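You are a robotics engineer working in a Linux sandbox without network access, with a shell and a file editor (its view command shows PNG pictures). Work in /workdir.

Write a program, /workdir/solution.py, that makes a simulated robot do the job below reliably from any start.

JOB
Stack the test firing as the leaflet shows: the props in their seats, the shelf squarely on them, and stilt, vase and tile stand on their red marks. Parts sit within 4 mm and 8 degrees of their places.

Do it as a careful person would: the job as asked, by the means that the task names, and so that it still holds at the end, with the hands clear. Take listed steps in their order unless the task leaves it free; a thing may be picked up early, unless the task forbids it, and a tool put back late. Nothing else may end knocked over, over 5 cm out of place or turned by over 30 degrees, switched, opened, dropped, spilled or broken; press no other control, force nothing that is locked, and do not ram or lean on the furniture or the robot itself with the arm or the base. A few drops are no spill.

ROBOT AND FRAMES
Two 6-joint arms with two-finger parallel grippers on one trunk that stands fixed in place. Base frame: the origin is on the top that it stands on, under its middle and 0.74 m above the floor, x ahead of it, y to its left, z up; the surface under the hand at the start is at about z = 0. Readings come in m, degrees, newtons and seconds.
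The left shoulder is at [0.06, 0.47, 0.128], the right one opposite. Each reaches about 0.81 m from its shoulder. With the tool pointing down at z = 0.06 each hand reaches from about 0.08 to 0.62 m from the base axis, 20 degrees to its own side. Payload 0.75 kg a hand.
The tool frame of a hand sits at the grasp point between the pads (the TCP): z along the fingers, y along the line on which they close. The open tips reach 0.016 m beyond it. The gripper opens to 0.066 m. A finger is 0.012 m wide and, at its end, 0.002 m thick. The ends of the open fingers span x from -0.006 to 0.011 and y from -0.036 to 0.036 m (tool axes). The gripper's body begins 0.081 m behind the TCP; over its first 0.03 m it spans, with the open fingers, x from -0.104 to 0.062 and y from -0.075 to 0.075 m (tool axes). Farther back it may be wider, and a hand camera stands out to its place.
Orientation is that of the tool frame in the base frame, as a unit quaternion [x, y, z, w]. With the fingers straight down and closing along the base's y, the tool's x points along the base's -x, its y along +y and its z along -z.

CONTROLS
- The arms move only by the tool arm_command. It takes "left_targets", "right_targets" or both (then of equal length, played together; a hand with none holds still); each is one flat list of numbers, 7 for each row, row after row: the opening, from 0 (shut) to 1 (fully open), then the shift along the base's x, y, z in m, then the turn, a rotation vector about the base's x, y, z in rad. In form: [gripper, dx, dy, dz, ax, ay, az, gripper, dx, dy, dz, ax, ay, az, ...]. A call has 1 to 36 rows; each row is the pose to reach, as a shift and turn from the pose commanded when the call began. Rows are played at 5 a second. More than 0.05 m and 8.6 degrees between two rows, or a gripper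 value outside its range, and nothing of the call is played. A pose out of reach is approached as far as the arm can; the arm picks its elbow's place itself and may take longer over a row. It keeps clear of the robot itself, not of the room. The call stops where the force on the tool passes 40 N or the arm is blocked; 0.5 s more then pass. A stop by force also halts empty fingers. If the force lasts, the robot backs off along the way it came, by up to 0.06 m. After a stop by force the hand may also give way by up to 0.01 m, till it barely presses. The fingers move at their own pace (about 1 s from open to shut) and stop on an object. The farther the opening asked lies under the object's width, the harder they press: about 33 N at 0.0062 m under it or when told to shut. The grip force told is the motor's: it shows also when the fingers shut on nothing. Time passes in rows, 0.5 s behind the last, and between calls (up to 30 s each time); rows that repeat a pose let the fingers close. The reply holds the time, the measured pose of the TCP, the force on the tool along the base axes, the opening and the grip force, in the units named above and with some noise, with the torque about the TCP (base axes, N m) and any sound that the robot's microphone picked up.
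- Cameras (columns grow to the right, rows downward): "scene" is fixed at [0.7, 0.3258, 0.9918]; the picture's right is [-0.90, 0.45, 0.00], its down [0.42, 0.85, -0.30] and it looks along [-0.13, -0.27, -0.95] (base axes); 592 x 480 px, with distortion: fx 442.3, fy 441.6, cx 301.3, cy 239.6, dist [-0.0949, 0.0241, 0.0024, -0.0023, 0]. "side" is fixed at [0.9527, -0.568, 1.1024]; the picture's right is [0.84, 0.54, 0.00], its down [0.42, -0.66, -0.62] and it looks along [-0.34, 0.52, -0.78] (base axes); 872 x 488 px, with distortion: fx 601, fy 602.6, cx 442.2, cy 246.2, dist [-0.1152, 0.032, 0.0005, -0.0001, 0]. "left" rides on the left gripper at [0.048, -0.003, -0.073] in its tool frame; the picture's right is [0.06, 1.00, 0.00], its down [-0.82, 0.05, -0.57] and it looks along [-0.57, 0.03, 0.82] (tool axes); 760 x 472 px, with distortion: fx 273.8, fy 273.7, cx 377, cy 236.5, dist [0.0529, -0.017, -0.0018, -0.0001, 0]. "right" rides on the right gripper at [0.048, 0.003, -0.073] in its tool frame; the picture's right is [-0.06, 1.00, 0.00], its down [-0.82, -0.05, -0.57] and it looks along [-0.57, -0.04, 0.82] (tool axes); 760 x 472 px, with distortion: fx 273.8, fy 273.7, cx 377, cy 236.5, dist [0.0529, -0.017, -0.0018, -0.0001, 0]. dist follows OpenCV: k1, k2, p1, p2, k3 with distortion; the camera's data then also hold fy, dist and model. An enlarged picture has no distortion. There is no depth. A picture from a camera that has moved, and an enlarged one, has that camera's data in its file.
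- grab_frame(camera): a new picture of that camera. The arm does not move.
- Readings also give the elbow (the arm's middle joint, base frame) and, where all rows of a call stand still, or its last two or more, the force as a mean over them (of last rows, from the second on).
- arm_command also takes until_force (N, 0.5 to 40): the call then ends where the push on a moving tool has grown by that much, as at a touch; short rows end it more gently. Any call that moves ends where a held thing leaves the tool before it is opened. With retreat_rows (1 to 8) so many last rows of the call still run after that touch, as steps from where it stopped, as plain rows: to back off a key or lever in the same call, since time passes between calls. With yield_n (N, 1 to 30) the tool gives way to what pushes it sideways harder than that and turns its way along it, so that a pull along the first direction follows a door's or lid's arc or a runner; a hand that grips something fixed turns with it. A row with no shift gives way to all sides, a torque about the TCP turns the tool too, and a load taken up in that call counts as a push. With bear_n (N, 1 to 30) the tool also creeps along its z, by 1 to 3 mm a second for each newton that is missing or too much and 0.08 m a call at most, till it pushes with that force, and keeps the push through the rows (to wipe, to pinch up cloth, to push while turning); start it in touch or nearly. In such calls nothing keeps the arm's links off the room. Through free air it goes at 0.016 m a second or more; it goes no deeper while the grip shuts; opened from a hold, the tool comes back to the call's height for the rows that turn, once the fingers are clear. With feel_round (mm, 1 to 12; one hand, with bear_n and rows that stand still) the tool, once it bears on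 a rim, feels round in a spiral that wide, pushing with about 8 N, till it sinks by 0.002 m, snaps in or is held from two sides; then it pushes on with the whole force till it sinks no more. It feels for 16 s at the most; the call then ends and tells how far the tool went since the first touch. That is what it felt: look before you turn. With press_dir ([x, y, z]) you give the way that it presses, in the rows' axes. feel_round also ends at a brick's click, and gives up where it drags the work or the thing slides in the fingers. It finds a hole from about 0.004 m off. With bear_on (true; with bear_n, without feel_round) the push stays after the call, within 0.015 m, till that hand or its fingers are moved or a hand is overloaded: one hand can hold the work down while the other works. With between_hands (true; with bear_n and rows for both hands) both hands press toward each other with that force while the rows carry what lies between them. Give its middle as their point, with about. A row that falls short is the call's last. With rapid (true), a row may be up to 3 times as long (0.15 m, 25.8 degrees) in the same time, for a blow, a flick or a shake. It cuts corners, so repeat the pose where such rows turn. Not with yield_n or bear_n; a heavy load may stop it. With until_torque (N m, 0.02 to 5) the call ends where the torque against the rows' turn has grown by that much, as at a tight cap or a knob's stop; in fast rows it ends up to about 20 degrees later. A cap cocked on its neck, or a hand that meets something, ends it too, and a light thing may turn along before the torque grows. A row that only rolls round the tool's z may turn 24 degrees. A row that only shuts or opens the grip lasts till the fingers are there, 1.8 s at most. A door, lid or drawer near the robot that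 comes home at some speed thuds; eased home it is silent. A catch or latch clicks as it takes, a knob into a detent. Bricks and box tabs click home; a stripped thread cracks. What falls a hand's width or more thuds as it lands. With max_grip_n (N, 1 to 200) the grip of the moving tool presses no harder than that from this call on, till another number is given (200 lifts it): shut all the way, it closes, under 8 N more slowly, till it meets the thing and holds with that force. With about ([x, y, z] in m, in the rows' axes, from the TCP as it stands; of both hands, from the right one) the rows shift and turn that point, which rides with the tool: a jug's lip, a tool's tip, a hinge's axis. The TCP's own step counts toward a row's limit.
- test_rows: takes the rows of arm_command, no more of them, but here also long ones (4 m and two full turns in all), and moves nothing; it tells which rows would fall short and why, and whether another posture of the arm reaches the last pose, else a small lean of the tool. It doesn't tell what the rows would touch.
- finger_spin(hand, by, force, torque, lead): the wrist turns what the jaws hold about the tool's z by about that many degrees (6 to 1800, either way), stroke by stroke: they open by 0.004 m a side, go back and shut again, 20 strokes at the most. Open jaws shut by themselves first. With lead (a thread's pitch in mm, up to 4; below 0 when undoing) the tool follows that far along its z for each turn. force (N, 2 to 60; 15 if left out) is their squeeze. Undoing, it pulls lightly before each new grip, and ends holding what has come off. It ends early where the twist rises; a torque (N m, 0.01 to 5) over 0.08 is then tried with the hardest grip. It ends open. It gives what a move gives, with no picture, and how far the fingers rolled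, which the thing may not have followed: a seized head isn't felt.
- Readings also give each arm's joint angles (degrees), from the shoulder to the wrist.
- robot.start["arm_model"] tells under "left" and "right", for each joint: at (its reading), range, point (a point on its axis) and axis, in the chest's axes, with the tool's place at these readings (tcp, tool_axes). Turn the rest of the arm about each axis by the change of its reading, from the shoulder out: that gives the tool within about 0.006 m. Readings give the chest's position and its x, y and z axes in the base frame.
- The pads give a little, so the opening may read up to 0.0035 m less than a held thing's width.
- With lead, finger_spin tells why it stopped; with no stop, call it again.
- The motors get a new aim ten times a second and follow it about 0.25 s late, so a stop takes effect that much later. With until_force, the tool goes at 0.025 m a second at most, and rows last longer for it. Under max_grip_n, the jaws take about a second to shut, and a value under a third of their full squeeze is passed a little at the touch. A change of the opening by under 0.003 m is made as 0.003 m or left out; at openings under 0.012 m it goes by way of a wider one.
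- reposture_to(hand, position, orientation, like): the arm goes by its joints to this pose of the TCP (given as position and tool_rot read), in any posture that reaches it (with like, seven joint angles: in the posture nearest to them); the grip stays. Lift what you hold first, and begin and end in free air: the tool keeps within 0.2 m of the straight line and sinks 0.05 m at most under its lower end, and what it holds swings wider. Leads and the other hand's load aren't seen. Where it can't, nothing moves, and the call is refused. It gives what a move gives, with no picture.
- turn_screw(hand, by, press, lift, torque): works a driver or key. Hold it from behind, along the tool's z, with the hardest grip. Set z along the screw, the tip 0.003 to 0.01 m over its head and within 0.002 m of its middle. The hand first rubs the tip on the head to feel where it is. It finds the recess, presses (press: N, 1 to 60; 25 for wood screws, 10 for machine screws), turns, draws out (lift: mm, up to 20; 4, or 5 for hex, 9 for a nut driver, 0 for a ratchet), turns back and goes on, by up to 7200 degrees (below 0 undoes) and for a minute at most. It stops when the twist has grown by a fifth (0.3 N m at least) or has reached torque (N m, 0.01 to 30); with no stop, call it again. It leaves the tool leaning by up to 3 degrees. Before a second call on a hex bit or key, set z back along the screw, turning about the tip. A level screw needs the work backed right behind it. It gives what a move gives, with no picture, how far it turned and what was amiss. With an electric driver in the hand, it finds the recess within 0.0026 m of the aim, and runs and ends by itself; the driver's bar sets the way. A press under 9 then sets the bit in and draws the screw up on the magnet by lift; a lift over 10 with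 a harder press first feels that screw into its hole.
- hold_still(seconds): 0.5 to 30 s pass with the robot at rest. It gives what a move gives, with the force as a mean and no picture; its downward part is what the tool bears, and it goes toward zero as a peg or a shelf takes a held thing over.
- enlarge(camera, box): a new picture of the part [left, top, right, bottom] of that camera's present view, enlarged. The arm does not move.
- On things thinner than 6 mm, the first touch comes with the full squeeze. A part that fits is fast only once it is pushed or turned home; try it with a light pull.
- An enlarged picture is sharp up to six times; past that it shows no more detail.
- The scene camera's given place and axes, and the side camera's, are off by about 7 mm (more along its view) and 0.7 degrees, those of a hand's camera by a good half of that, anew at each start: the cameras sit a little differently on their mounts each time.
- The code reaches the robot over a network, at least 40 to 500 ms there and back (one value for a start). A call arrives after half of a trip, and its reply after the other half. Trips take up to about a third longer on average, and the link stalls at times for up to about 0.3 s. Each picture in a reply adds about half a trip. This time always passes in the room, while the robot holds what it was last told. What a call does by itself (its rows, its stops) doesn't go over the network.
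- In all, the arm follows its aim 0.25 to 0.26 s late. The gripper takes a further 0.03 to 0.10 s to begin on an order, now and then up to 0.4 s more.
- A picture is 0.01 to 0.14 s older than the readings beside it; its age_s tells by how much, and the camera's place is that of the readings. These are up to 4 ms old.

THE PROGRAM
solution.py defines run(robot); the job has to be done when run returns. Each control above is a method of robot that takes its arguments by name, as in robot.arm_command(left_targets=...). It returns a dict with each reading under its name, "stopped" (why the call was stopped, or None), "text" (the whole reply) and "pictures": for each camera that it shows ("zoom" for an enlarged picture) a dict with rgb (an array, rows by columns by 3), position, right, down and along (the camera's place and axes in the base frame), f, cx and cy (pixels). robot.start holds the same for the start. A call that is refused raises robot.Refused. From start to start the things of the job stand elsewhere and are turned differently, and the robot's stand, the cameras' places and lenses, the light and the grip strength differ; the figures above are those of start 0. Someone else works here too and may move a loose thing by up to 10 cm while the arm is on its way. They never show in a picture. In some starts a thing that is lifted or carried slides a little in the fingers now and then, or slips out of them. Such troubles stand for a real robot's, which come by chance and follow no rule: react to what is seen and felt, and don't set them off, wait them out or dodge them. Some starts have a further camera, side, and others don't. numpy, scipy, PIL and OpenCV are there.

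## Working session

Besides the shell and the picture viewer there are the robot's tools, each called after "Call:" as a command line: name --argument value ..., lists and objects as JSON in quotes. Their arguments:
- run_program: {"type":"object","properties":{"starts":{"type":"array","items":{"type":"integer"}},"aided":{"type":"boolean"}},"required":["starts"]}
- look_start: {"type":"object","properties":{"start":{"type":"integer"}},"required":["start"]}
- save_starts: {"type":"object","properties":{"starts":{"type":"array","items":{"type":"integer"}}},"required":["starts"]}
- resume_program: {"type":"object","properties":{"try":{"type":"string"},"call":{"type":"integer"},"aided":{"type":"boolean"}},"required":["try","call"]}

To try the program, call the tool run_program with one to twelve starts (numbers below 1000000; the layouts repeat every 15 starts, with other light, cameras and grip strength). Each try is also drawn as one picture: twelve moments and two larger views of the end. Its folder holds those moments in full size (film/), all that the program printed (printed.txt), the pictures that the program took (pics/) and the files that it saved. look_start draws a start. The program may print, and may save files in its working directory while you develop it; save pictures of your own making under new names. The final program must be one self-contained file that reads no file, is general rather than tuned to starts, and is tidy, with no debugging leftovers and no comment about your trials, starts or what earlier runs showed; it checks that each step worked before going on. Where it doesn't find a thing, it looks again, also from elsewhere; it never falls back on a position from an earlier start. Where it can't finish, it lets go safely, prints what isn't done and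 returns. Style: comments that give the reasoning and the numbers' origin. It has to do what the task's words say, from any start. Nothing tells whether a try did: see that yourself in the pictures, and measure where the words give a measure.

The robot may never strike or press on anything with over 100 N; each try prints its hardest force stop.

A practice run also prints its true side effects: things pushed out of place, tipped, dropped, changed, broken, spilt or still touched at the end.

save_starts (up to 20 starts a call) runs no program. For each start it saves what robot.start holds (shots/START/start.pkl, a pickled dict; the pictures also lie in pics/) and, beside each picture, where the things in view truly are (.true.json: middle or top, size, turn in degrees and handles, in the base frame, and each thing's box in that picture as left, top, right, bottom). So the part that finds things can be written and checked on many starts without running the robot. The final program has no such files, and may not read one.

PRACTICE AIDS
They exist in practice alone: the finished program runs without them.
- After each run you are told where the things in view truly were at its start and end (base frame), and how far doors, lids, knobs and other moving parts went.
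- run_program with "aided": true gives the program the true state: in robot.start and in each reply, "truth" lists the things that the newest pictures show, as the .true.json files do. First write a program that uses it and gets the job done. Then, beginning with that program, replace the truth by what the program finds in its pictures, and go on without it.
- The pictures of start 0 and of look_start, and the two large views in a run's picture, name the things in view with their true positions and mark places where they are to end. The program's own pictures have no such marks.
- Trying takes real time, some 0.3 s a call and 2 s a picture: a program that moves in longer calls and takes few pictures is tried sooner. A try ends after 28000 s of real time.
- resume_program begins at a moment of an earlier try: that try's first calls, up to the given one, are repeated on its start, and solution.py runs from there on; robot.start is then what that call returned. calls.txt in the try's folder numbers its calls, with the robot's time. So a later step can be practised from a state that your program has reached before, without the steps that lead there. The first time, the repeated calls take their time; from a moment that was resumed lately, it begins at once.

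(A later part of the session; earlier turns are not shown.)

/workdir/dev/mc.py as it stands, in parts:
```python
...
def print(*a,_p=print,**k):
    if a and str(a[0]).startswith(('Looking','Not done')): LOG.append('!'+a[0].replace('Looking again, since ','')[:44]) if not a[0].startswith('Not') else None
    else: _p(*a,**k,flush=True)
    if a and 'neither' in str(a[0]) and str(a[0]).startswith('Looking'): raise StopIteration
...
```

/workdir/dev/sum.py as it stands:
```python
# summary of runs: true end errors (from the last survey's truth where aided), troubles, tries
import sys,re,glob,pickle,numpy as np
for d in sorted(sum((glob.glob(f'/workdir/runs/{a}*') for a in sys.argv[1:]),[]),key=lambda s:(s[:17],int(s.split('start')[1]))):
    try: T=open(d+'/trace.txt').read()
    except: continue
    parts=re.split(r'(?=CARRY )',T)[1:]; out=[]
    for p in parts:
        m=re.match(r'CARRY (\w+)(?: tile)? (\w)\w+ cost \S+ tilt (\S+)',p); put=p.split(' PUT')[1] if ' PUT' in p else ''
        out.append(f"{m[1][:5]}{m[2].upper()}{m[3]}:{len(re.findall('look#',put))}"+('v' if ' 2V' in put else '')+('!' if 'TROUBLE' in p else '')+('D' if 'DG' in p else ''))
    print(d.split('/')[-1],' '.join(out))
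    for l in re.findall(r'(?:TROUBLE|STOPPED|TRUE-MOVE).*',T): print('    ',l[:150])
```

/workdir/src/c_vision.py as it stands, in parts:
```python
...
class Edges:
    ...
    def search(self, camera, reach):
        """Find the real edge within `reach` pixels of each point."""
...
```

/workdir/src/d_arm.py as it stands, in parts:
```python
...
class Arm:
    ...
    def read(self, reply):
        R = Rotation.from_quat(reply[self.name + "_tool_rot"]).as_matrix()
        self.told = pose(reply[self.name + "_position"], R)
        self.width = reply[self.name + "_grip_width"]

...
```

Call:
run_program --starts '[75,76,77,78,79,80,81,82,83,84,85,86]'

```text
start 75: the program ran to its end; ended at 741 s after 357 calls; force stops 0; side effects: none; picture: runs/042_start75/film.png
truly, at the start (base frame, m): kiln prop middle [0.54, -0.205, 0.044], turned 90.0 degrees; kiln prop middle [0.528, -0.143, 0.044], turned 90.0 degrees; kiln prop middle [0.54, -0.081, 0.044], turned 90.0 degrees; crown stilt middle [0.54, 0.25, 0.019], turned 90.0 degrees; glazed tea bowl middle [0.54, 0.345, 0.03], turned 90.0 degrees; slotted kiln shelf middle [0.4, 0.325, 0.047], turned 90.0 degrees; glazed bud vase middle [0.385, -0.2, 0.047], turned 90.0 degrees; tile stand middle [0.457, -0.11, 0.021], turned 90.0 degrees; dipped test tile middle [0.37, -0.06, 0.042], turned 90.0 degrees; dipped test tile middle [0.37, -0.12, 0.042], turned 90.0 degrees; test firing leaflet middle [0.181, 0.025, 0.133], turned 89.0 degrees; kiln floor slab middle [0.435, 0.09, 0.027], turned 90.0 degrees; kiln ware board middle [0.455, 0.09, 0.021], turned 90.0 degrees
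truly, at the end (base frame, m): kiln prop middle [0.477, 0.028, 0.07], turned 126.0 degrees; kiln prop middle [0.388, 0.09, 0.07], turned 139.0 degrees; kiln prop middle [0.477, 0.152, 0.07], turned 60.0 degrees; crown stilt middle [0.453, 0.09, 0.049], turned -31.0 degrees; glazed tea bowl middle [0.454, 0.089, 0.074], turned 40.0 degrees; slotted kiln shelf middle [0.436, 0.089, 0.107], turned 90.0 degrees; glazed bud vase middle [0.399, 0.089, 0.147], turned 130.0 degrees; tile stand middle [0.476, 0.09, 0.121], turned 91.0 degrees; dipped test tile middle [0.476, 0.072, 0.142], turned 90.0 degrees; dipped test tile middle [0.475, 0.108, 0.142], turned 92.0 degrees
looks 93 real 1153 cpu 169

start 76: the program ran to its end; ended at 921 s after 465 calls; force stops 0; side effects: none; picture: runs/042_start76/film.png
truly, at the start (base frame, m): kiln prop middle [0.54, -0.205, 0.044], turned 90.0 degrees; kiln prop middle [0.528, -0.143, 0.044], turned 90.0 degrees; kiln prop middle [0.54, -0.081, 0.044], turned 90.0 degrees; crown stilt middle [0.54, 0.25, 0.019], turned 90.0 degrees; glazed tea bowl middle [0.54, 0.345, 0.03], turned 90.0 degrees; slotted kiln shelf middle [0.4, 0.325, 0.047], turned 90.0 degrees; glazed bud vase middle [0.385, -0.2, 0.047], turned 90.0 degrees; tile stand middle [0.457, -0.11, 0.021], turned 90.0 degrees; dipped test tile middle [0.37, -0.06, 0.042], turned 90.0 degrees; dipped test tile middle [0.37, -0.12, 0.042], turned 90.0 degrees; test firing leaflet middle [0.19, 0.134, 0.133], turned 88.0 degrees; kiln floor slab middle [0.435, 0.09, 0.027], turned 90.0 degrees; kiln ware board middle [0.455, 0.09, 0.021], turned 90.0 degrees
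truly, at the end (base frame, m): kiln prop middle [0.478, 0.028, 0.07], turned 140.0 degrees; kiln prop middle [0.388, 0.09, 0.07], turned 137.0 degrees; kiln prop middle [0.477, 0.152, 0.07], turned 140.0 degrees; crown stilt middle [0.454, 0.09, 0.049], turned 89.0 degrees; glazed tea bowl middle [0.454, 0.09, 0.074], turned 70.0 degrees; slotted kiln shelf middle [0.435, 0.09, 0.107], turned 90.0 degrees; glazed bud vase middle [0.399, 0.09, 0.147], turned 130.0 degrees; tile stand middle [0.475, 0.09, 0.121], turned 91.0 degrees; dipped test tile middle [0.475, 0.073, 0.142], turned 90.0 degrees; dipped test tile middle [0.475, 0.108, 0.142], turned 91.0 degrees
Looking again, since the stand is not where it was.
looks 117 real 1308 cpu 206

start 77: the program ran to its end; ended at 866 s after 401 calls; force stops 0; side effects: none; picture: runs/042_start77/film.png
truly, at the start (base frame, m): kiln prop middle [0.54, -0.205, 0.044], turned 90.0 degrees; kiln prop middle [0.528, -0.143, 0.044], turned 90.0 degrees; kiln prop middle [0.54, -0.081, 0.044], turned 90.0 degrees; crown stilt middle [0.54, 0.25, 0.019], turned 90.0 degrees; glazed tea bowl middle [0.54, 0.345, 0.03], turned 90.0 degrees; slotted kiln shelf middle [0.4, 0.325, 0.047], turned 90.0 degrees; glazed bud vase middle [0.385, -0.2, 0.047], turned 90.0 degrees; tile stand middle [0.457, -0.11, 0.021], turned 90.0 degrees; dipped test tile middle [0.37, -0.06, 0.042], turned 90.0 degrees; dipped test tile middle [0.37, -0.12, 0.042], turned 90.0 degrees; test firing leaflet middle [0.167, 0.078, 0.133], turned 93.0 degrees; kiln floor slab middle [0.435, 0.09, 0.027], turned 90.0 degrees; kiln ware board middle [0.455, 0.09, 0.021], turned 90.0 degrees
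truly, at the end (base frame, m): kiln prop middle [0.388, 0.09, 0.07], turned -169.0 degrees; kiln prop middle [0.477, 0.028, 0.07], turned 169.0 degrees; kiln prop middle [0.477, 0.152, 0.07], turned 90.0 degrees; crown stilt middle [0.453, 0.09, 0.049], turned -30.0 degrees; glazed tea bowl middle [0.453, 0.089, 0.074], turned -110.0 degrees; slotted kiln shelf middle [0.435, 0.09, 0.107], turned 90.0 degrees; glazed bud vase middle [0.398, 0.091, 0.147], turned -10.0 degrees; tile stand middle [0.475, 0.091, 0.121], turned 90.0 degrees; dipped test tile middle [0.475, 0.074, 0.142], turned 90.0 degrees; dipped test tile middle [0.475, 0.109, 0.142], turned 90.0 degrees
looks 101 real 1108 cpu 145

start 78: the program ran to its end; ended at 839 s after 416 calls; force stops 0; side effects: none; picture: runs/042_start78/film.png
truly, at the start (base frame, m): kiln prop middle [0.54, -0.205, 0.044], turned 90.0 degrees; kiln prop middle [0.528, -0.143, 0.044], turned 90.0 degrees; kiln prop middle [0.54, -0.081, 0.044], turned 90.0 degrees; crown stilt middle [0.54, 0.25, 0.019], turned 90.0 degrees; glazed tea bowl middle [0.54, 0.345, 0.03], turned 90.0 degrees; slotted kiln shelf middle [0.4, 0.325, 0.047], turned 90.0 degrees; glazed bud vase middle [0.385, -0.2, 0.047], turned 90.0 degrees; tile stand middle [0.457, -0.11, 0.021], turned 90.0 degrees; dipped test tile middle [0.37, -0.06, 0.042], turned 90.0 degrees; dipped test tile middle [0.37, -0.12, 0.042], turned 90.0 degrees; kiln floor slab middle [0.435, 0.09, 0.027], turned 90.0 degrees; test firing leaflet middle [0.167, 0.009, 0.133], turned 89.0 degrees; kiln ware board middle [0.455, 0.09, 0.021], turned 90.0 degrees
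truly, at the end (base frame, m): kiln prop middle [0.389, 0.09, 0.07], turned 132.0 degrees; kiln prop middle [0.477, 0.029, 0.07], turned 140.0 degrees; kiln prop middle [0.478, 0.152, 0.07], turned 171.0 degrees; crown stilt middle [0.454, 0.09, 0.049], turned -159.0 degrees; glazed tea bowl middle [0.454, 0.09, 0.074], turned 11.0 degrees; slotted kiln shelf middle [0.437, 0.089, 0.107], turned 90.0 degrees; glazed bud vase middle [0.4, 0.09, 0.147], turned 170.0 degrees; tile stand middle [0.477, 0.089, 0.121], turned 91.0 degrees; dipped test tile middle [0.477, 0.071, 0.142], turned 90.0 degrees; dipped test tile middle [0.477, 0.107, 0.142], turned 91.0 degrees
looks 102 real 1220 cpu 180

start 79: the program ran to its end; ended at 898 s after 410 calls; force stops 0; side effects: none; picture: runs/042_start79/film.png
truly, at the start (base frame, m): kiln prop middle [0.54, -0.205, 0.044], turned 90.0 degrees; kiln prop middle [0.528, -0.143, 0.044], turned 90.0 degrees; kiln prop middle [0.54, -0.081, 0.044], turned 90.0 degrees; crown stilt middle [0.54, 0.25, 0.019], turned 90.0 degrees; glazed tea bowl middle [0.54, 0.345, 0.03], turned 90.0 degrees; slotted kiln shelf middle [0.4, 0.325, 0.047], turned 90.0 degrees; glazed bud vase middle [0.385, -0.2, 0.047], turned 90.0 degrees; tile stand middle [0.457, -0.11, 0.021], turned 90.0 degrees; dipped test tile middle [0.37, -0.06, 0.042], turned 90.0 degrees; dipped test tile middle [0.37, -0.12, 0.042], turned 90.0 degrees; test firing leaflet middle [0.181, 0.018, 0.133], turned 94.0 degrees; kiln floor slab middle [0.435, 0.09, 0.027], turned 90.0 degrees; kiln ware board middle [0.455, 0.09, 0.021], turned 90.0 degrees
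truly, at the end (base frame, m): kiln prop middle [0.477, 0.028, 0.07], turned 101.0 degrees; kiln prop middle [0.388, 0.09, 0.07], turned 111.0 degrees; kiln prop middle [0.477, 0.152, 0.07], turned 121.0 degrees; crown stilt middle [0.454, 0.089, 0.049], turned -149.0 degrees; glazed tea bowl middle [0.453, 0.088, 0.074], turned 41.0 degrees; slotted kiln shelf middle [0.435, 0.089, 0.107], turned 90.0 degrees; glazed bud vase middle [0.399, 0.09, 0.147], turned 130.0 degrees; tile stand middle [0.476, 0.089, 0.121], turned 89.0 degrees; dipped test tile middle [0.476, 0.07, 0.142], turned 90.0 degrees; dipped test tile middle [0.477, 0.107, 0.142], turned 89.0 degrees
looks 104 real 1127 cpu 146

start 80: the program ran to its end; ended at 802 s after 386 calls; force stops 0; side effects: none; picture: runs/042_start80/film.png
truly, at the start (base frame, m): kiln prop middle [0.54, -0.205, 0.044], turned 90.0 degrees; kiln prop middle [0.528, -0.143, 0.044], turned 90.0 degrees; kiln prop middle [0.54, -0.081, 0.044], turned 90.0 degrees; crown stilt middle [0.54, 0.25, 0.019], turned 90.0 degrees; glazed tea bowl middle [0.54, 0.345, 0.03], turned 90.0 degrees; slotted kiln shelf middle [0.4, 0.325, 0.047], turned 90.0 degrees; glazed bud vase middle [0.385, -0.2, 0.047], turned 90.0 degrees; tile stand middle [0.457, -0.11, 0.021], turned 90.0 degrees; dipped test tile middle [0.37, -0.06, 0.042], turned 90.0 degrees; dipped test tile middle [0.37, -0.12, 0.042], turned 90.0 degrees; test firing leaflet middle [0.168, 0.058, 0.133], turned 87.0 degrees; kiln floor slab middle [0.435, 0.09, 0.027], turned 90.0 degrees; kiln ware board middle [0.455, 0.09, 0.021], turned 90.0 degrees
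truly, at the end (base frame, m): kiln prop middle [0.388, 0.09, 0.07], turned 132.0 degrees; kiln prop middle [0.477, 0.029, 0.07], turned 130.0 degrees; kiln prop middle [0.477, 0.152, 0.07], turned -76.0 degrees; crown stilt middle [0.454, 0.09, 0.049], turned -150.0 degrees; glazed tea bowl middle [0.455, 0.09, 0.074], turned -51.0 degrees; slotted kiln shelf middle [0.435, 0.09, 0.107], turned 90.0 degrees; glazed bud vase middle [0.399, 0.09, 0.147], turned 119.0 degrees; tile stand middle [0.475, 0.089, 0.121], turned 89.0 degrees; dipped test tile middle [0.475, 0.072, 0.142], turned 89.0 degrees; dipped test tile middle [0.475, 0.108, 0.142], turned 89.0 degrees
looks 96 real 1131 cpu 163

start 81: the program ran to its end; ended at 931 s after 378 calls; force stops 0; side effects: none; picture: runs/042_start81/film.png
truly, at the start (base frame, m): kiln prop middle [0.54, -0.205, 0.044], turned 90.0 degrees; kiln prop middle [0.528, -0.143, 0.044], turned 90.0 degrees; kiln prop middle [0.54, -0.081, 0.044], turned 90.0 degrees; crown stilt middle [0.54, 0.25, 0.019], turned 90.0 degrees; glazed tea bowl middle [0.54, 0.345, 0.03], turned 90.0 degrees; slotted kiln shelf middle [0.4, 0.325, 0.047], turned 90.0 degrees; glazed bud vase middle [0.385, -0.2, 0.047], turned 90.0 degrees; tile stand middle [0.457, -0.11, 0.021], turned 90.0 degrees; dipped test tile middle [0.37, -0.06, 0.042], turned 90.0 degrees; dipped test tile middle [0.37, -0.12, 0.042], turned 90.0 degrees; test firing leaflet middle [0.174, 0.041, 0.133], turned 85.0 degrees; kiln floor slab middle [0.435, 0.09, 0.027], turned 90.0 degrees; kiln ware board middle [0.455, 0.09, 0.021], turned 90.0 degrees
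truly, at the end (base frame, m): kiln prop middle [0.389, 0.09, 0.07], turned 170.0 degrees; kiln prop middle [0.478, 0.028, 0.07], turned 141.0 degrees; kiln prop middle [0.478, 0.151, 0.07], turned 169.0 degrees; crown stilt middle [0.453, 0.09, 0.049], turned -28.0 degrees; glazed tea bowl middle [0.454, 0.089, 0.074], turned 90.0 degrees; slotted kiln shelf middle [0.434, 0.091, 0.107], turned 90.0 degrees; glazed bud vase middle [0.397, 0.092, 0.147], turned 24.0 degrees; tile stand middle [0.475, 0.092, 0.121], turned 90.0 degrees; dipped test tile middle [0.474, 0.075, 0.142], turned 89.0 degrees; dipped test tile middle [0.474, 0.11, 0.142], turned 89.0 degrees
looks 95 real 1149 cpu 160

start 82: the program ran to its end; ended at 1008 s after 445 calls; force stops 0; side effects: none; picture: runs/042_start82/film.png
truly, at the start (base frame, m): kiln prop middle [0.54, -0.205, 0.044], turned 90.0 degrees; kiln prop middle [0.528, -0.143, 0.044], turned 90.0 degrees; kiln prop middle [0.54, -0.081, 0.044], turned 90.0 degrees; crown stilt middle [0.54, 0.25, 0.019], turned 90.0 degrees; glazed tea bowl middle [0.54, 0.345, 0.03], turned 90.0 degrees; slotted kiln shelf middle [0.4, 0.325, 0.047], turned 90.0 degrees; glazed bud vase middle [0.385, -0.2, 0.047], turned 90.0 degrees; tile stand middle [0.457, -0.11, 0.021], turned 90.0 degrees; dipped test tile middle [0.37, -0.06, 0.042], turned 90.0 degrees; dipped test tile middle [0.37, -0.12, 0.042], turned 90.0 degrees; test firing leaflet middle [0.188, 0.105, 0.133], turned 90.0 degrees; kiln floor slab middle [0.435, 0.09, 0.027], turned 90.0 degrees; kiln ware board middle [0.455, 0.09, 0.021], turned 90.0 degrees
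truly, at the end (base frame, m): kiln prop middle [0.477, 0.028, 0.07], turned 111.0 degrees; kiln prop middle [0.388, 0.09, 0.07], turned 80.0 degrees; kiln prop middle [0.477, 0.153, 0.07], turned 109.0 degrees; crown stilt middle [0.454, 0.09, 0.049], turned -147.0 degrees; glazed tea bowl middle [0.455, 0.089, 0.074], turned 150.0 degrees; slotted kiln shelf middle [0.435, 0.09, 0.107], turned 90.0 degrees; glazed bud vase middle [0.399, 0.091, 0.147], turned 50.0 degrees; tile stand middle [0.475, 0.091, 0.121], turned 91.0 degrees; dipped test tile middle [0.475, 0.072, 0.142], turned 91.0 degrees; dipped test tile middle [0.475, 0.109, 0.142], turned 91.0 degrees
looks 112 real 1307 cpu 194

start 83: the program ran to its end; ended at 998 s after 416 calls; force stops 0; side effects: none; picture: runs/042_start83/film.png
truly, at the start (base frame, m): kiln prop middle [0.54, -0.205, 0.044], turned 90.0 degrees; kiln prop middle [0.528, -0.143, 0.044], turned 90.0 degrees; kiln prop middle [0.54, -0.081, 0.044], turned 90.0 degrees; crown stilt middle [0.54, 0.25, 0.019], turned 90.0 degrees; glazed tea bowl middle [0.54, 0.345, 0.03], turned 90.0 degrees; slotted kiln shelf middle [0.4, 0.325, 0.047], turned 90.0 degrees; glazed bud vase middle [0.385, -0.2, 0.047], turned 90.0 degrees; tile stand middle [0.457, -0.11, 0.021], turned 90.0 degrees; dipped test tile middle [0.37, -0.06, 0.042], turned 90.0 degrees; dipped test tile middle [0.37, -0.12, 0.042], turned 90.0 degrees; kiln floor slab middle [0.435, 0.09, 0.027], turned 90.0 degrees; test firing leaflet middle [0.164, 0.157, 0.133], turned 91.0 degrees; kiln ware board middle [0.455, 0.09, 0.021], turned 90.0 degrees
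truly, at the end (base frame, m): kiln prop middle [0.388, 0.09, 0.07], turned 129.0 degrees; kiln prop middle [0.477, 0.029, 0.07], turned 129.0 degrees; kiln prop middle [0.478, 0.152, 0.07], turned 110.0 degrees; crown stilt middle [0.454, 0.089, 0.049], turned -149.0 degrees; glazed tea bowl middle [0.454, 0.089, 0.074], turned -103.0 degrees; slotted kiln shelf middle [0.437, 0.091, 0.107], turned 90.0 degrees; glazed bud vase middle [0.399, 0.09, 0.147], turned 113.0 degrees; tile stand middle [0.477, 0.092, 0.121], turned 90.0 degrees; dipped test tile middle [0.477, 0.074, 0.142], turned 90.0 degrees; dipped test tile middle [0.477, 0.11, 0.142], turned 90.0 degrees; test firing leaflet middle [0.164, 0.157, 0.133], turned 91.0 degrees
looks 104 real 1252 cpu 179

start 84: the program ran to its end; ended at 1881 s after 607 calls; force stops 0; side effects: none; picture: runs/042_start84/film.png
truly, at the start (base frame, m): kiln prop middle [0.54, -0.205, 0.044], turned 90.0 degrees; kiln prop middle [0.528, -0.143, 0.044], turned 90.0 degrees; kiln prop middle [0.54, -0.081, 0.044], turned 90.0 degrees; crown stilt middle [0.54, 0.25, 0.019], turned 90.0 degrees; glazed tea bowl middle [0.54, 0.345, 0.03], turned 90.0 degrees; slotted kiln shelf middle [0.4, 0.325, 0.047], turned 90.0 degrees; glazed bud vase middle [0.385, -0.2, 0.047], turned 90.0 degrees; tile stand middle [0.457, -0.11, 0.021], turned 90.0 degrees; dipped test tile middle [0.37, -0.06, 0.042], turned 90.0 degrees; dipped test tile middle [0.37, -0.12, 0.042], turned 90.0 degrees; test firing leaflet middle [0.178, 0.063, 0.133], turned 86.0 degrees; kiln floor slab middle [0.435, 0.09, 0.027], turned 90.0 degrees; kiln ware board middle [0.455, 0.09, 0.021], turned 90.0 degrees
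truly, at the end (base frame, m): kiln prop middle [0.389, 0.09, 0.07], turned 138.0 degrees; kiln prop middle [0.413, -0.062, 0.044], turned 114.0 degrees; kiln prop middle [0.497, 0.12, 0.054], turned 34.0 degrees; crown stilt middle [0.453, 0.09, 0.049], turned 100.0 degrees; glazed tea bowl middle [0.445, 0.049, 0.065], turned -87.0 degrees; slotted kiln shelf middle [0.459, 0.187, 0.052], turned 91.0 degrees; glazed bud vase middle [0.385, -0.2, 0.047], turned 90.0 degrees; tile stand middle [0.457, -0.11, 0.021], turned 90.0 degrees; dipped test tile middle [0.37, -0.06, 0.042], turned 90.0 degrees; dipped test tile middle [0.37, -0.12, 0.042], turned 90.0 degrees
Looking again, since the left arm stopped: stopped in row 16 (left hand): the held thing left the tool; the commanded pose is now the measured one.
Looking again, since the left camera does not show what was expected.
Looking again, since the left camera does not show what was expected.
Looking again, since the left camera does not show what was expected.
Looking again, since the left camera does not show what was expected.
Looking again, since the left camera does not show what was expected.
Looking again, since the left camera does not show what was expected.
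Looking again, since the left camera does not show what was expected.
Looking again, since the bowl lies otherwise than it seemed.
Not done: the bowl on the stilt.
Not done: the prop on the slab.
Not done: the prop on the slab.
Not done: the shelf on the slab.
Not done: the vase on the shelf.
Not done: the stand on the shelf.
Not done: the green tile on the stand.
Not done: the blue tile on the stand.
looks 85 real 4387 cpu 2956

start 85: the program ran to its end; ended at 761 s after 387 calls; force stops 0; side effects: none; picture: runs/042_start85/film.png
truly, at the start (base frame, m): kiln prop middle [0.54, -0.305, 0.044], turned 90.0 degrees; kiln prop middle [0.528, -0.243, 0.044], turned 90.0 degrees; kiln prop middle [0.54, -0.181, 0.044], turned 90.0 degrees; crown stilt middle [0.54, 0.15, 0.019], turned 90.0 degrees; glazed tea bowl middle [0.54, 0.245, 0.03], turned 90.0 degrees; slotted kiln shelf middle [0.4, 0.225, 0.047], turned 90.0 degrees; glazed bud vase middle [0.385, -0.3, 0.047], turned 90.0 degrees; tile stand middle [0.457, -0.21, 0.021], turned 90.0 degrees; dipped test tile middle [0.37, -0.16, 0.042], turned 90.0 degrees; dipped test tile middle [0.37, -0.22, 0.042], turned 90.0 degrees; test firing leaflet middle [0.186, 0.094, 0.133], turned 92.0 degrees; kiln floor slab middle [0.435, -0.01, 0.027], turned 90.0 degrees; kiln ware board middle [0.455, -0.01, 0.021], turned 90.0 degrees
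truly, at the end (base frame, m): kiln prop middle [0.477, -0.073, 0.07], turned 160.0 degrees; kiln prop middle [0.478, 0.052, 0.07], turned 130.0 degrees; kiln prop middle [0.388, -0.009, 0.07], turned 120.0 degrees; crown stilt middle [0.453, -0.011, 0.049], turned 91.0 degrees; glazed tea bowl middle [0.453, -0.012, 0.074], turned 59.0 degrees; slotted kiln shelf middle [0.435, -0.01, 0.107], turned 90.0 degrees; glazed bud vase middle [0.397, -0.01, 0.147], turned 21.0 degrees; tile stand middle [0.475, -0.009, 0.121], turned 90.0 degrees; dipped test tile middle [0.475, -0.027, 0.142], turned 90.0 degrees; dipped test tile middle [0.475, 0.009, 0.142], turned 90.0 degrees
looks 98 real 1034 cpu 136

start 86: the program ran to its end; ended at 895 s after 431 calls; force stops 0; side effects: none; picture: runs/042_start86/film.png
truly, at the start (base frame, m): kiln prop middle [0.54, -0.205, 0.044], turned 90.0 degrees; kiln prop middle [0.528, -0.143, 0.044], turned 90.0 degrees; kiln prop middle [0.54, -0.081, 0.044], turned 90.0 degrees; crown stilt middle [0.54, 0.25, 0.019], turned 90.0 degrees; glazed tea bowl middle [0.54, 0.345, 0.03], turned 90.0 degrees; slotted kiln shelf middle [0.4, 0.325, 0.047], turned 90.0 degrees; glazed bud vase middle [0.385, -0.2, 0.047], turned 90.0 degrees; tile stand middle [0.457, -0.11, 0.021], turned 90.0 degrees; dipped test tile middle [0.37, -0.06, 0.042], turned 90.0 degrees; dipped test tile middle [0.37, -0.12, 0.042], turned 90.0 degrees; test firing leaflet middle [0.18, 0.077, 0.133], turned 93.0 degrees; kiln floor slab middle [0.435, 0.09, 0.027], turned 90.0 degrees; kiln ware board middle [0.455, 0.09, 0.021], turned 90.0 degrees
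truly, at the end (base frame, m): kiln prop middle [0.389, 0.09, 0.07], turned 52.0 degrees; kiln prop middle [0.477, 0.028, 0.07], turned 41.0 degrees; kiln prop middle [0.478, 0.152, 0.07], turned -99.0 degrees; crown stilt middle [0.454, 0.089, 0.049], turned -149.0 degrees; glazed tea bowl middle [0.454, 0.089, 0.074], turned 120.0 degrees; slotted kiln shelf middle [0.435, 0.089, 0.107], turned 90.0 degrees; glazed bud vase middle [0.399, 0.091, 0.147], turned 31.0 degrees; tile stand middle [0.476, 0.089, 0.121], turned 90.0 degrees; dipped test tile middle [0.476, 0.072, 0.142], turned 90.0 degrees; dipped test tile middle [0.476, 0.108, 0.142], turned 90.0 degrees
Looking again, since the stilt is not where it was.
looks 109 real 1075 cpu 136
```

```bash
cd /workdir; cat /tmp/r60a.txt; python dev/sum.py 042; grep -n "CARRY shelf" runs/042_start84/trace.txt
```

```text
041_start11:2:14 green tile err 0.4 lean 2 ([0.382, -0.078, 0.051], 2, 90.0) cpu 109
041_start11:4:27 stand err 0.5 lean 40 ([0.473, -0.022, 0.043], 40, 83.0) cpu 134
041_start12:5:31 blue tile err 0.4 lean 107 ([0.395, -0.069, 0.025], 109, 68.0) cpu 124
041_start12:11:77 vase err 1.1 lean 100 ([0.445, -0.21, 0.034], 100, 79.0) cpu 8
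041_start2:2:14 green tile err 2.1 lean 71 ([0.301, -0.111, 0.011], 73, -106.0) cpu 108
041_start2:7:44 green tile err 1.8 lean 90 ([0.403, -0.044, 0.016], 90, 38.0) cpu 14
041_start2:14:74 vase err 2.2 lean 101 ([0.346, -0.194, 0.034], 100, 140.0) cpu 26
041_start3:3:22 green tile err 0.8 lean 50 ([0.399, -0.035, 0.038], 49, 88.0) cpu 80
041_start3:7:47 blue tile err 1.1 lean 89 ([0.409, -0.004, 0.046], 90, 168.0) cpu 105
041_start3:12:91 vase err 0.7 lean 124 ([0.372, -0.253, 0.032], 123, -141.0) cpu 65
041_start5:1:9 blue tile err 0.7 lean 89 ([0.391, -0.058, 0.025], 90, -104.0) cpu 11
041_start5:5:40 green tile err 0.5 lean 91 ([0.43, -0.073, 0.016], 90, 173.0) cpu 62
041_start5:13:65 vase err 0.6 lean 100 ([0.417, -0.205, 0.034], 100, -30.0) cpu 7
041_start9:2:14 green tile err 0.7 lean 86 ([0.378, -0.106, 0.03], 90, -70.0) cpu 102
041_start9:5:37 stand err 0.9 lean 29 ([0.466, -0.036, 0.038], 29, 90.0) cpu 128
041_start9:8:57 green tile NOT FOUND [([0.369, -0.06, 0.042], 0, 90.0), ([0.31, -0.105, 0.014], 115, 91.0)]
041_start9:12:89 vase err 0.9 lean 100 ([0.425, -0.21, 0.034], 100, -56.0) cpu 39
042_start75 stiltL0:6v bowlL10:4v propL50:5v propR30:5v propR30:5vD shelfL10:4v vaseR40:7v standR50:4v greenL30:5v blueR60:5v
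042_start76 stiltL-10:6 bowlL-10:4v propR20:4 propL-10:5v propR30:5vD propR30:5 shelfL10:4v vaseR40:4v standR50:6v greenR70:2v! greenR70:8v blueR60:9v
     TROUBLE the stand is not where it was
042_start77 stiltL0:4v bowlL0:6v propR20:4 propL0:5 propR30:6v propR30:5vD shelfL0:6v vaseR40:4v standR50:6v greenL30:5v blueR60:5v
042_start78 stiltL0:4D bowlL10:6v propR20:5 propL10:5D propR30:5v propR30:7vD shelfL10:4v vaseR40:7v standR50:4v greenL30:5v blueR60:5v
042_start79 stiltL0:4v bowlL-10:6v propR20:4v propL0:5 propR30:5v propR30:5vD shelfL10:4vD vaseR40:6v standR50:5v greenL30:7v blueR60:8v
042_start80 stiltL0:4v bowlL-10:4 propR20:5v propL0:5v propR30:5vD propR30:5v shelfL10:4v vaseR40:4v standR50:4v greenL30:6D blueR60:5v
042_start81 stiltL0:4 bowlL-10:4v propR20:4v propL10:5 propR30:5v propR30:6D shelfL10:4v vaseR30:4vD standR50:4v greenL30:5 blueR50:5v
042_start82 stiltL0:4 bowlL0:4v propR20:6 propL-10:5v propR30:6v propR30:5v shelfL10:4v vaseR40:4v standR50:4v greenR70:19v blueR60:5v
042_start83 stiltL0:6 bowlL-10:5vD propR20:4 propL20:5v propR30:5v propR30:5v shelfL-10:4v vaseR40:9v standR50:5v greenR70:5v blueR60:5v
042_start84 stiltL0:5 bowlL0:4v propL50:5v propR30:8vD propR30:9vD shelfL0:0! propL-20:6v bowlL-120:0! bowlL-120:0! bowlL-120:0! bowlL-120:0! bowlL-120:0! bowlL-120:0! bowlL-120:0! bowlL135:0!
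     STOPPED time: 536.0
     TROUBLE the left arm stopped: stopped in row 16 (left hand): the held thing left the tool; the commanded pose is now the measured one
     TROUBLE the left camera does not show what was expected
     TROUBLE the left camera does not show what was expected
     TROUBLE the left camera does not show what was expected
     TROUBLE the left camera does not show what was expected
     TROUBLE the left camera does not show what was expected
     TROUBLE the left camera does not show what was expected
     TROUBLE the left camera does not show what was expected
     TROUBLE the bowl lies otherwise than it seemed
042_start85 stiltL20:6v bowlL-20:6v propR40:7v propR-10:5v propR-10:6v shelfL30:6v vaseR-20:4v standR-30:4v greenR40:6v blueR-30:5v
042_start86 stiltL0:0! shelfL0:4v stiltL0:4v bowlL10:4v propR20:4v propL0:5 propR30:5v propR30:5 shelfL0:5v vaseR40:4v standR50:4v greenL30:8 blueR60:6v
     TROUBLE the stilt is not where it was
173:CARRY shelf left cost 0.0 tilt 0 w 24 call 232 t 501
```

View /workdir/runs/042_start84/film.png

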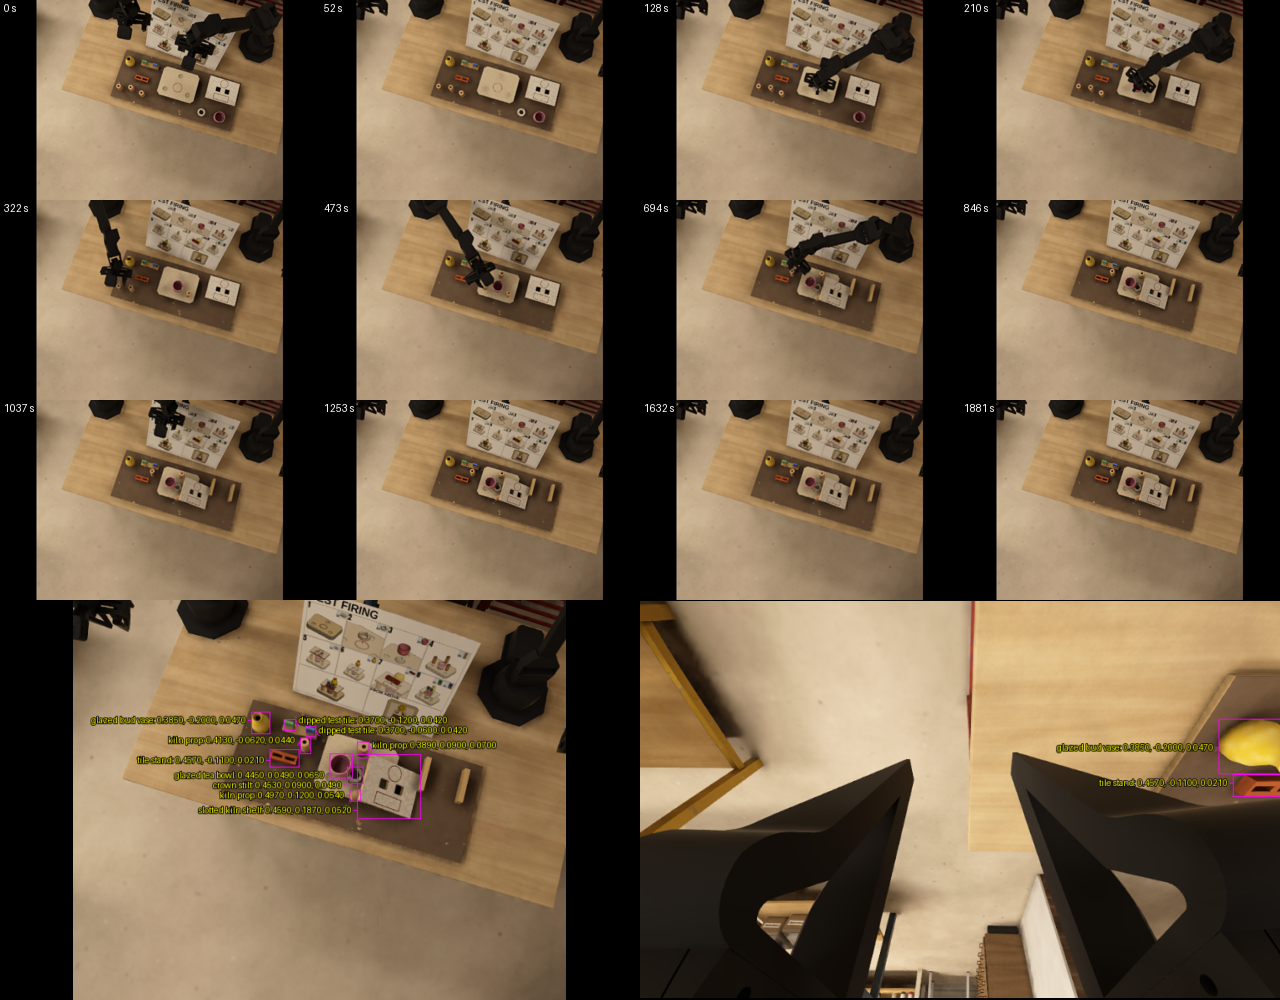

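```bash
cd /workdir; sed -n '173,275p' runs/042_start84/trace.txt | cut -c1-230; ls runs/042_start84/pics | sed -n '150,175p'
```

```text
CARRY shelf left cost 0.0 tilt 0 w 24 call 232 t 501
  fingers 42 -> 42.7 moved [-0.1   1.9   4.4   0.45 -0.8   0.69] F [-0.8  1.  -0.2]
  travel left [  23.6     4.52  107.18    0.13   66.55 -154.53] miss [-1.76  0.04 -6.64  0.59  0.99  0.14] w 42.7 F [-1.4  0.1  0. ]
  look#55 t516 l sh 0.99 corr [ 0.17 -0.48  0.2   0.08 -0.13  0.03] cpu 0.3 | shelf 329 0.99    
  travel left [  23.4     5.66  109.24    0.28   63.44 -154.91] miss [ 0.84 -0.58  3.6   0.   -0.42  0.13] w 42.7 F [ 0.9 -1.   1.7]
  look#56 t519 l sh 0.97 corr [-0.42  0.02 -0.    0.04  0.01 -0.09] cpu 0.3 | shelf 344 0.97    
  slide [ -0.6   0.5 -26.5] miss [ 1.2  0.3  0.7  0.  -0.5 -0.1] Fz 1.8
  look#57 t523 l sh 0.98 corr [-0.02  0.15 -0.11 -0.07 -0.    0.04] cpu 0.3 | shelf 374 1.00    
  slide [ -1.2  -0.2 -12.6] miss [ 0.8 -0.6 -0.1 -0.2 -0.1  0. ] Fz 2.8
  fingers 0 -> 23.4 moved [-0.6  -0.1  -0.8  -0.12  0.11 -0.  ] F [ 0.7 -0.9  5.2]
  look#58 t528 l sh 0.94 corr [ 0.22  0.32  0.12 -0.02 -0.04  0.06] cpu 0.3 | shelf 353 1.00    
  slide [ 0.  0. 22.] miss [-1.4  0.4 -2.4  0.2  0.7  0. ] Fz -7.0
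 PUT call 244
STOPPED time: 536.0
left_position: [0.4403, 0.1435, 0.1508]
left_tool_rot: [1.0, 0.015, 0.011, 0.015]
left_wrist_force: [1.2, -0.7, 0.9]
left_moment: [-0.03, 0.04, -0.05]
left_grip_width: 0.0
left_grasp_force: 25.0
left_joint angles: [40.5, 28.2, 0.0, 64.4, 0.5, 85.3, -137.9]
left_elbow: [0.2081, 0.3438, 0.
TROUBLE the left arm stopped: stopped in row 16 (left hand): the held thing left the tool; the commanded pose is now the measured one
  fingers 42 -> 42.3 moved [ 1.2  -0.7   0.2  -0.34 -0.35  0.  ] F [ 4.8 -5.   1.3]
  slide [-0.2  0.5 35. ] miss [ 0.6 -1.3  2.3 -0.3 -0.2 -0.1] Fz -1.2
  travel left [-17.74 -18.34 107.16   0.    91.18 -17.74] miss [-0.9  -0.3   2.2   0.23 -0.8  -0.34] w 42.3 F [4.9 0.7 2.5]
SURVEY#6 cpu 260 z23 missing ['prop', 'shelf'] new ['bowl'] prop[ 42.4 -62.1] prop[-46.1  -0.4] stilt[17.9  0.1] bowl[  5.8 -42.3]
CARRY prop left cost 1.3 tilt -20 w 25 call 275 t 552
  fingers 43 -> 42.3 moved [-2.2   0.9   0.2   0.11 -0.12  0.57] F [-0.3 -0.5  0.2]
  travel left [  51.27   37.03   56.68  -10.9    67.57 -144.5 ] miss [ 1.48  0.65 -1.66 -0.07  0.18  0.46] w 42.3 F [ 1.1 -1.   2.2]
  look#59 t660 l sh 0.81 corr [-0.27 -0.96  0.05 -0.06  0.04  0.  ] cpu 0.3 | prop 61 0.75    
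  slide [  5.8  -2.4 -20. ] miss [-0.2  0.8 -4.4  0.3  0.5  0.3] Fz 2.0
  slide [ 0.2 -0.8  4.4] miss [ 0.3  0.7 -3.2  0.3  0.1  0.1] Fz -1.2
  look#60 t666 l sh 0.80 corr [-0.08 -0.13  0.25 -0.03  0.05  0.09] cpu 0.3 | prop 76 0.84    LOW bowl:58:0.33
  slide [ 3.7 -2.  -8.4] miss [-1.8  0.8 -0.6  0.4  0.1 -0.1] Fz 0.5
  slide [ 1.8 -0.8  0.6] miss [-0.1 -0.5  0.4 -0.1 -0.1 -0.3] Fz -0.9
  fingers 0 -> 23.4 moved [0.2  0.9  0.8  0.11 0.12 0.15] F [-6.8  6.6 -0.4]
  look#61 t673 l sh 0.79 corr [ 0.21 -0.08 -0.23 -0.03  0.    0.  ] cpu 0.4 | prop 70 0.66    LOW bowl:38:0.45
  slide [ 0.  0. 22.] miss [-0.4  0.6 -4.2  0.3  0.2 -0.1] Fz -3.8
 PUT call 287
  travel left [  60.08   49.95   39.86  -10.32   71.21 -146.71] miss [ 4.6   3.32  1.72 -0.21 -0.04  0.15] w 23.4 F [-5.4  9.9 -1.4]
  look#62 t680 l sh 0.81 2V 58 0.69 corr [-0.72 -0.56  0.18  0.03 -0.08  0.04] cpu 1.1 | prop 67 0.69    LOW bowl:50:0.06
  slide [ -4.2  -2.4 -16.7] miss [ 3.5  1.9  0.5  0.3 -0.1  0.2] Fz -0.1
  look#63 t685 l sh 0.87 2V 59 0.75 corr [ 0.02  0.16  0.21 -0.   -0.04  0.01] cpu 0.7 | prop 68 0.76    LOW bowl:39:0.08
  slide [-3.2 -2.2  6.9] miss [-1.  -0.4 -0.1 -0.   0.2  0.2] Fz -1.0
  slide [ 0.9  0.4 -7.9] miss [ 0.2  0.2  0.3  0.1 -0.2  0. ] Fz 0.9
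  look#64 t690 l sh 0.85 2V 60 0.72 corr [-0.06 -0.27 -0.06  0.01 -0.03 -0.07] cpu 0.5 | prop 66 0.70    LOW bowl:40:0.07
  slide [ 0.   0.2 -9.6] miss [-0.2 -0.7  2.5 -0.  -0.   0. ] Fz 1.2
  look#65 t694 l sh 0.86 2V 58 0.78 corr [ 0.11 -0.1  -0.23 -0.04 -0.01  0.01] cpu 0.6 | prop 68 0.81    LOW bowl:36:0.14
  fingers 43 -> 42.7 moved [ 0.1  -0.3  -1.6  -0.11  0.03 -0.02] F [-0.7  0.8 -0.2]
  slide [-10.5   6.   32.8] miss [-0.8 -0.6 -2.1 -0.1  0.  -0. ] Fz -0.2
  look#66 t701 l sh 0.90 corr [-0.43 -0.09  0.2   0.05 -0.05  0.05] cpu 0.3 | prop 62 1.00    LOW bowl:46:0.09
  travel left [-17.74 -18.34 107.16   0.    91.18 -17.74] miss [-0.8  -0.8   4.3   0.23 -0.8  -0.23] w 42.7 F [3.9 1.8 1.8]
SURVEY#7 cpu 37 z21 missing ['prop'] new ['shelf'] prop[-46.1  -0.4] stilt[17.9 -0.7] bowl[  5.1 -42.8]
  travel right [ 71.34  24.4   56.38  -0.2  102.37  75.91] miss [ 1.12  0.48 -3.17 -0.23  0.23  0.13] w 42.7 F [-1.2 -6.1 -2.9]
  look#67 t772 r sh 0.75 corr [ 0.49 -0.07  0.34  0.06 -0.21  0.03] cpu 6.0 | prop 27 1.00    LOW bowl:31:0.29
  travel right [-17.74 -18.34 107.16   0.    91.18 -17.74] miss [-0.8   0.6   0.9  -0.23  0.11 -0.34] w 42.7 F [4.9 0.1 2.6]
CARRY bowl left cost 3.4 tilt -120 w 57 call 333 t 789
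  fingers 66 -> 65.5 moved [-2.3   0.5  -0.2   0.11 -0.12  0.57] F [0.8 0.  1.3]
  travel left [  27.35   52.44   47.72   55.95   93.11 -102.35] miss [ 1.21  0.9  -4.28  0.48  0.45 -0.06] w 65.5 F [-6.8  4.   1.3]
TROUBLE the left camera does not show what was expected
  look#68 t830 l sh 0.00 corr [0. 0. 0. 0. 0. 0.] cpu 4.9 | bowl 31 0.29    LOW bowl:31:0.29
  travel left [-17.74 -18.34 107.16   0.    91.18 -17.74] miss [-1.8  -2.6  -0.6  -0.11 -0.23 -0.46] w 65.5 F [3.4 0.9 2. ]
SURVEY#8 cpu 39 z21 missing ['prop'] new ['shelf'] prop[-46.1  -0.3] stilt[18.  -0.7] bowl[  5.3 -42.9]
  travel right [ 71.34  24.44  56.33  -0.13 102.43  75.89] miss [ 2.03  0.82 -2.67 -0.21  0.15  0.45] w 42.7 F [ -3.7 -10.3  -5.1]
  look#69 t904 r sh 0.75 corr [ 0.35  0.15  0.69  0.18 -0.16 -0.07] cpu 7.6 | bowl 31 0.32    LOW bowl:31:0.32
  travel right [-17.74 -18.34 107.16   0.    91.18 -17.74] miss [-1.5   1.    0.6  -0.23  0.   -0.46] w 42.7 F [ 3.2 -0.2  3. ]
CARRY bowl left cost 3.7 tilt -120 w 57 call 367 t 923
  fingers 66 -> 65.5 moved [-1.8   1.3   0.3   0.11  0.    0.57] F [-0.3  0.9 -0.4]
  travel left [  27.49   52.26   47.71   55.37   93.12 -101.92] miss [ 1.33  2.67 -3.32  0.19  0.71  0.42] w 65.5 F [-8.8  5.2  0.1]
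TROUBLE the left camera does not show what was expected
  look#70 t964 l sh 0.00 corr [0. 0. 0. 0. 0. 0.] cpu 6.7 | bowl 31 0.32    LOW bowl:31:0.32
  travel left [-17.74 -18.34 107.16   0.    91.18 -17.74] miss [ 0.3   0.3   2.5   0.23 -0.57 -0.46] w 65.5 F [4.2 0.4 2.6]
SURVEY#9 cpu 40 z21 missing ['prop'] new ['shelf'] prop[-46.1  -0.3] stilt[18.  -0.6] bowl[  5.3 -43.1]
  travel right [ 71.34  24.49  56.26  -0.1  102.49  75.87] miss [ 3.01  0.7  -1.86  0.16 -0.01  0.42] w 42.7 F [-1.9 -9.5 -4.6]
  look#71 t1039 r sh 0.74 corr [ 0.31  0.26  0.33  0.1  -0.14  0.05] cpu 7.0 | bowl 31 0.26    LOW bowl:31:0.26
  travel right [-17.74 -18.34 107.16   0.    91.18 -17.74] miss [-1.4   0.4   2.3  -0.23  0.   -0.46] w 42.7 F [ 4.9 -0.6  3.1]
CARRY bowl left cost 5.2 tilt -120 w 57 call 401 t 1057
  fingers 66 -> 65.5 moved [-2.4   1.3   0.    0.11 -0.12  0.57] F [-0.2  0.1  0.3]
  travel left [  27.62   52.09   47.71   54.85   93.21 -101.37] miss [-0.6  -0.52 -3.54  0.33  0.41 -0.2 ] w 65.5 F [-1.5  0.5  1.5]
TROUBLE the left camera does not show what was expected
  look#72 t1099 l sh 0.00 corr [0. 0. 0. 0. 0. 0.] cpu 6.5 | bowl 31 0.26    LOW bowl:31:0.26
  travel left [-17.74 -18.34 107.16   0.    91.18 -17.74] miss [-1.1   0.1   0.6   0.11 -0.46  0.  ] w 65.5 F [4.4 0.7 2.2]
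SURVEY#10 cpu 38 z21 missing ['prop'] new ['shelf'] prop[-46.1  -0.3] stilt[18.  -0.6] bowl[  5.2 -43.3]
  travel right [ 71.34  24.5   56.25  -0.08 102.51  75.89] miss [ 1.36  0.69 -2.26 -0.18 -0.02  0.44] w 42.7 F [-1.6 -9.  -3.9]
  look#73 t1174 r sh 0.75 corr [ 0.31  0.24  0.26  0.13 -0.12 -0.06] cpu 7.6 | bowl 31 0.35    LOW bowl:31:0.35
  travel right [-17.74 -18.34 107.16   0.    91.18 -17.74] miss [-0.2   0.3   1.6  -0.23 -0.23 -0.34] w 42.7 F [4.9 0.5 2.7]
CARRY bowl left cost 7.6 tilt -120 w 57 call 435 t 1193
  fingers 66 -> 65.5 moved [-2.4   0.5   0.3  -0.   -0.    0.34] F [-0.1 -0.7  0.9]
  travel left [  27.76   51.94   47.7    54.37   93.21 -100.99] miss [-1.89 -0.04 -3.47  0.31  0.62 -0.23] w 65.5 F [-9.1  4.6  0.4]
TROUBLE the left camera does not show what was expected
  look#74 t1234 l sh 0.00 corr [0. 0. 0. 0. 0. 0.] cpu 8.0 | bowl 31 0.35    LOW bowl:31:0.35
  travel left [-17.74 -18.34 107.16   0.    91.18 -17.74] miss [ 0.4   1.3   1.2   0.34 -0.46  0.11] w 65.5 F [4.2 1.7 2.4]
SURVEY#11 cpu 39 z21 missing ['prop'] new ['shelf'] prop[-46.1  -0.3] stilt[18.  -0.6] bowl[  5.1 -43.5]
  travel right [ 71.34  24.53  56.21  -0.06 102.54  75.87] miss [ 1.01  0.05 -2.66 -0.04  0.29  0.29] w 42.7 F [-3.  -9.9 -4.9]
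  look#75 t1312 r sh 0.76 corr [ 0.01 -0.02  0.37  0.07 -0.03  0.03] cpu 7.2 | bowl 29 0.34    LOW bowl:29:0.34
  travel right [-17.74 -18.34 107.16   0.    91.18 -17.74] miss [-0.9   1.3   1.6  -0.23 -0.23 -0.11] w 42.7 F [ 5.  -1.7  2.9]
CARRY bowl left cost 11.0 tilt -120 w 57 call 469 t 1330
  fingers 66 -> 65.5 moved [-2.   -0.3   0.2  -0.   -0.    0.23] F [ 0.2 -0.4 -0.4]
  travel left [  27.88   51.78   47.7    53.91   93.13 -100.78] miss [-1.32 -0.34 -1.21  0.22  0.35 -0.11] w 65.5 F [-9.8  4.3  0.2]
TROUBLE the left camera does not show what was expected
  look#76 t1371 l sh 0.00 corr [0. 0. 0. 0. 0. 0.] cpu 6.3 | bowl 29 0.34    LOW bowl:29:0.34
  travel left [-17.74 -18.34 107.16   0.    91.18 -17.74] miss [ 0.6  -1.3   0.9  -0.11 -0.46 -0.34] w 65.5 F [3.8 0.  0.8]
163_zoom.png
164_zoom.json
164_zoom.png
167_right.json
167_right.png
170_right.json
170_right.png
173_right.json
173_right.png
176_right.json
176_right.png
177_zoom.json
177_zoom.png
180_right.json
180_right.png
181_zoom.json
181_zoom.png
184_right.json
184_right.png
185_zoom.json
185_zoom.png
188_right.json
188_right.png
189_zoom.json
189_zoom.png
194_right.json
```

```bash
cd /workdir; python - <<'E'
import glob,re
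n=0
for d in sorted(glob.glob('runs/*')):
    try: T=open(d+'/trace.txt').read()
    except: continue
    if 'dev drop' in T: continue
    parts=re.split(r'(?=CARRY )',T)[1:]
    if len(parts)>=8: n+=1
    for p in parts:
        if 'left the tool' in p or 'not between the fingers' in p:
            m=re.search(r'(left|right)_position: (.*)',p); 
            pos=re.search(p.split()[2+(p.split()[2]=="tile")]+r'_position: (.*)',p)
            print(d[5:],p.split('\n')[0][:70],'|','PUT' if ' PUT' in p else 'take',re.findall(r'TROUBLE (.{0,70})',p)[:1],pos and pos[1], len(parts))
print(n)
E
```

```text
032_start6 CARRY prop right cost 0.2 tilt -20 w 25 call 91 t 201 | PUT ['the right arm stopped: stopped in row 6 (right hand): the held thing l'] None 7
033_start29 CARRY stand right cost 3.7 tilt 50 w 26 call 346 t 615 | take ['the right arm stopped: stopped in row 7 (right hand): the held thing l'] None 12
033_start36 CARRY bowl left cost 0.0 tilt -10 w 57 call 57 t 117 | PUT ['the bowl is not between the fingers'] None 2
039_start67 CARRY stand right cost 3.8 tilt 50 w 26 call 320 t 675 | PUT ['the right arm stopped: stopped in row 9 (right hand): the held thing l'] None 18
042_start84 CARRY shelf left cost 0.0 tilt 0 w 24 call 232 t 501 | PUT ['the left arm stopped: stopped in row 16 (left hand): the held thing le'] [0.4403, 0.1435, 0.1508] 15
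70
```

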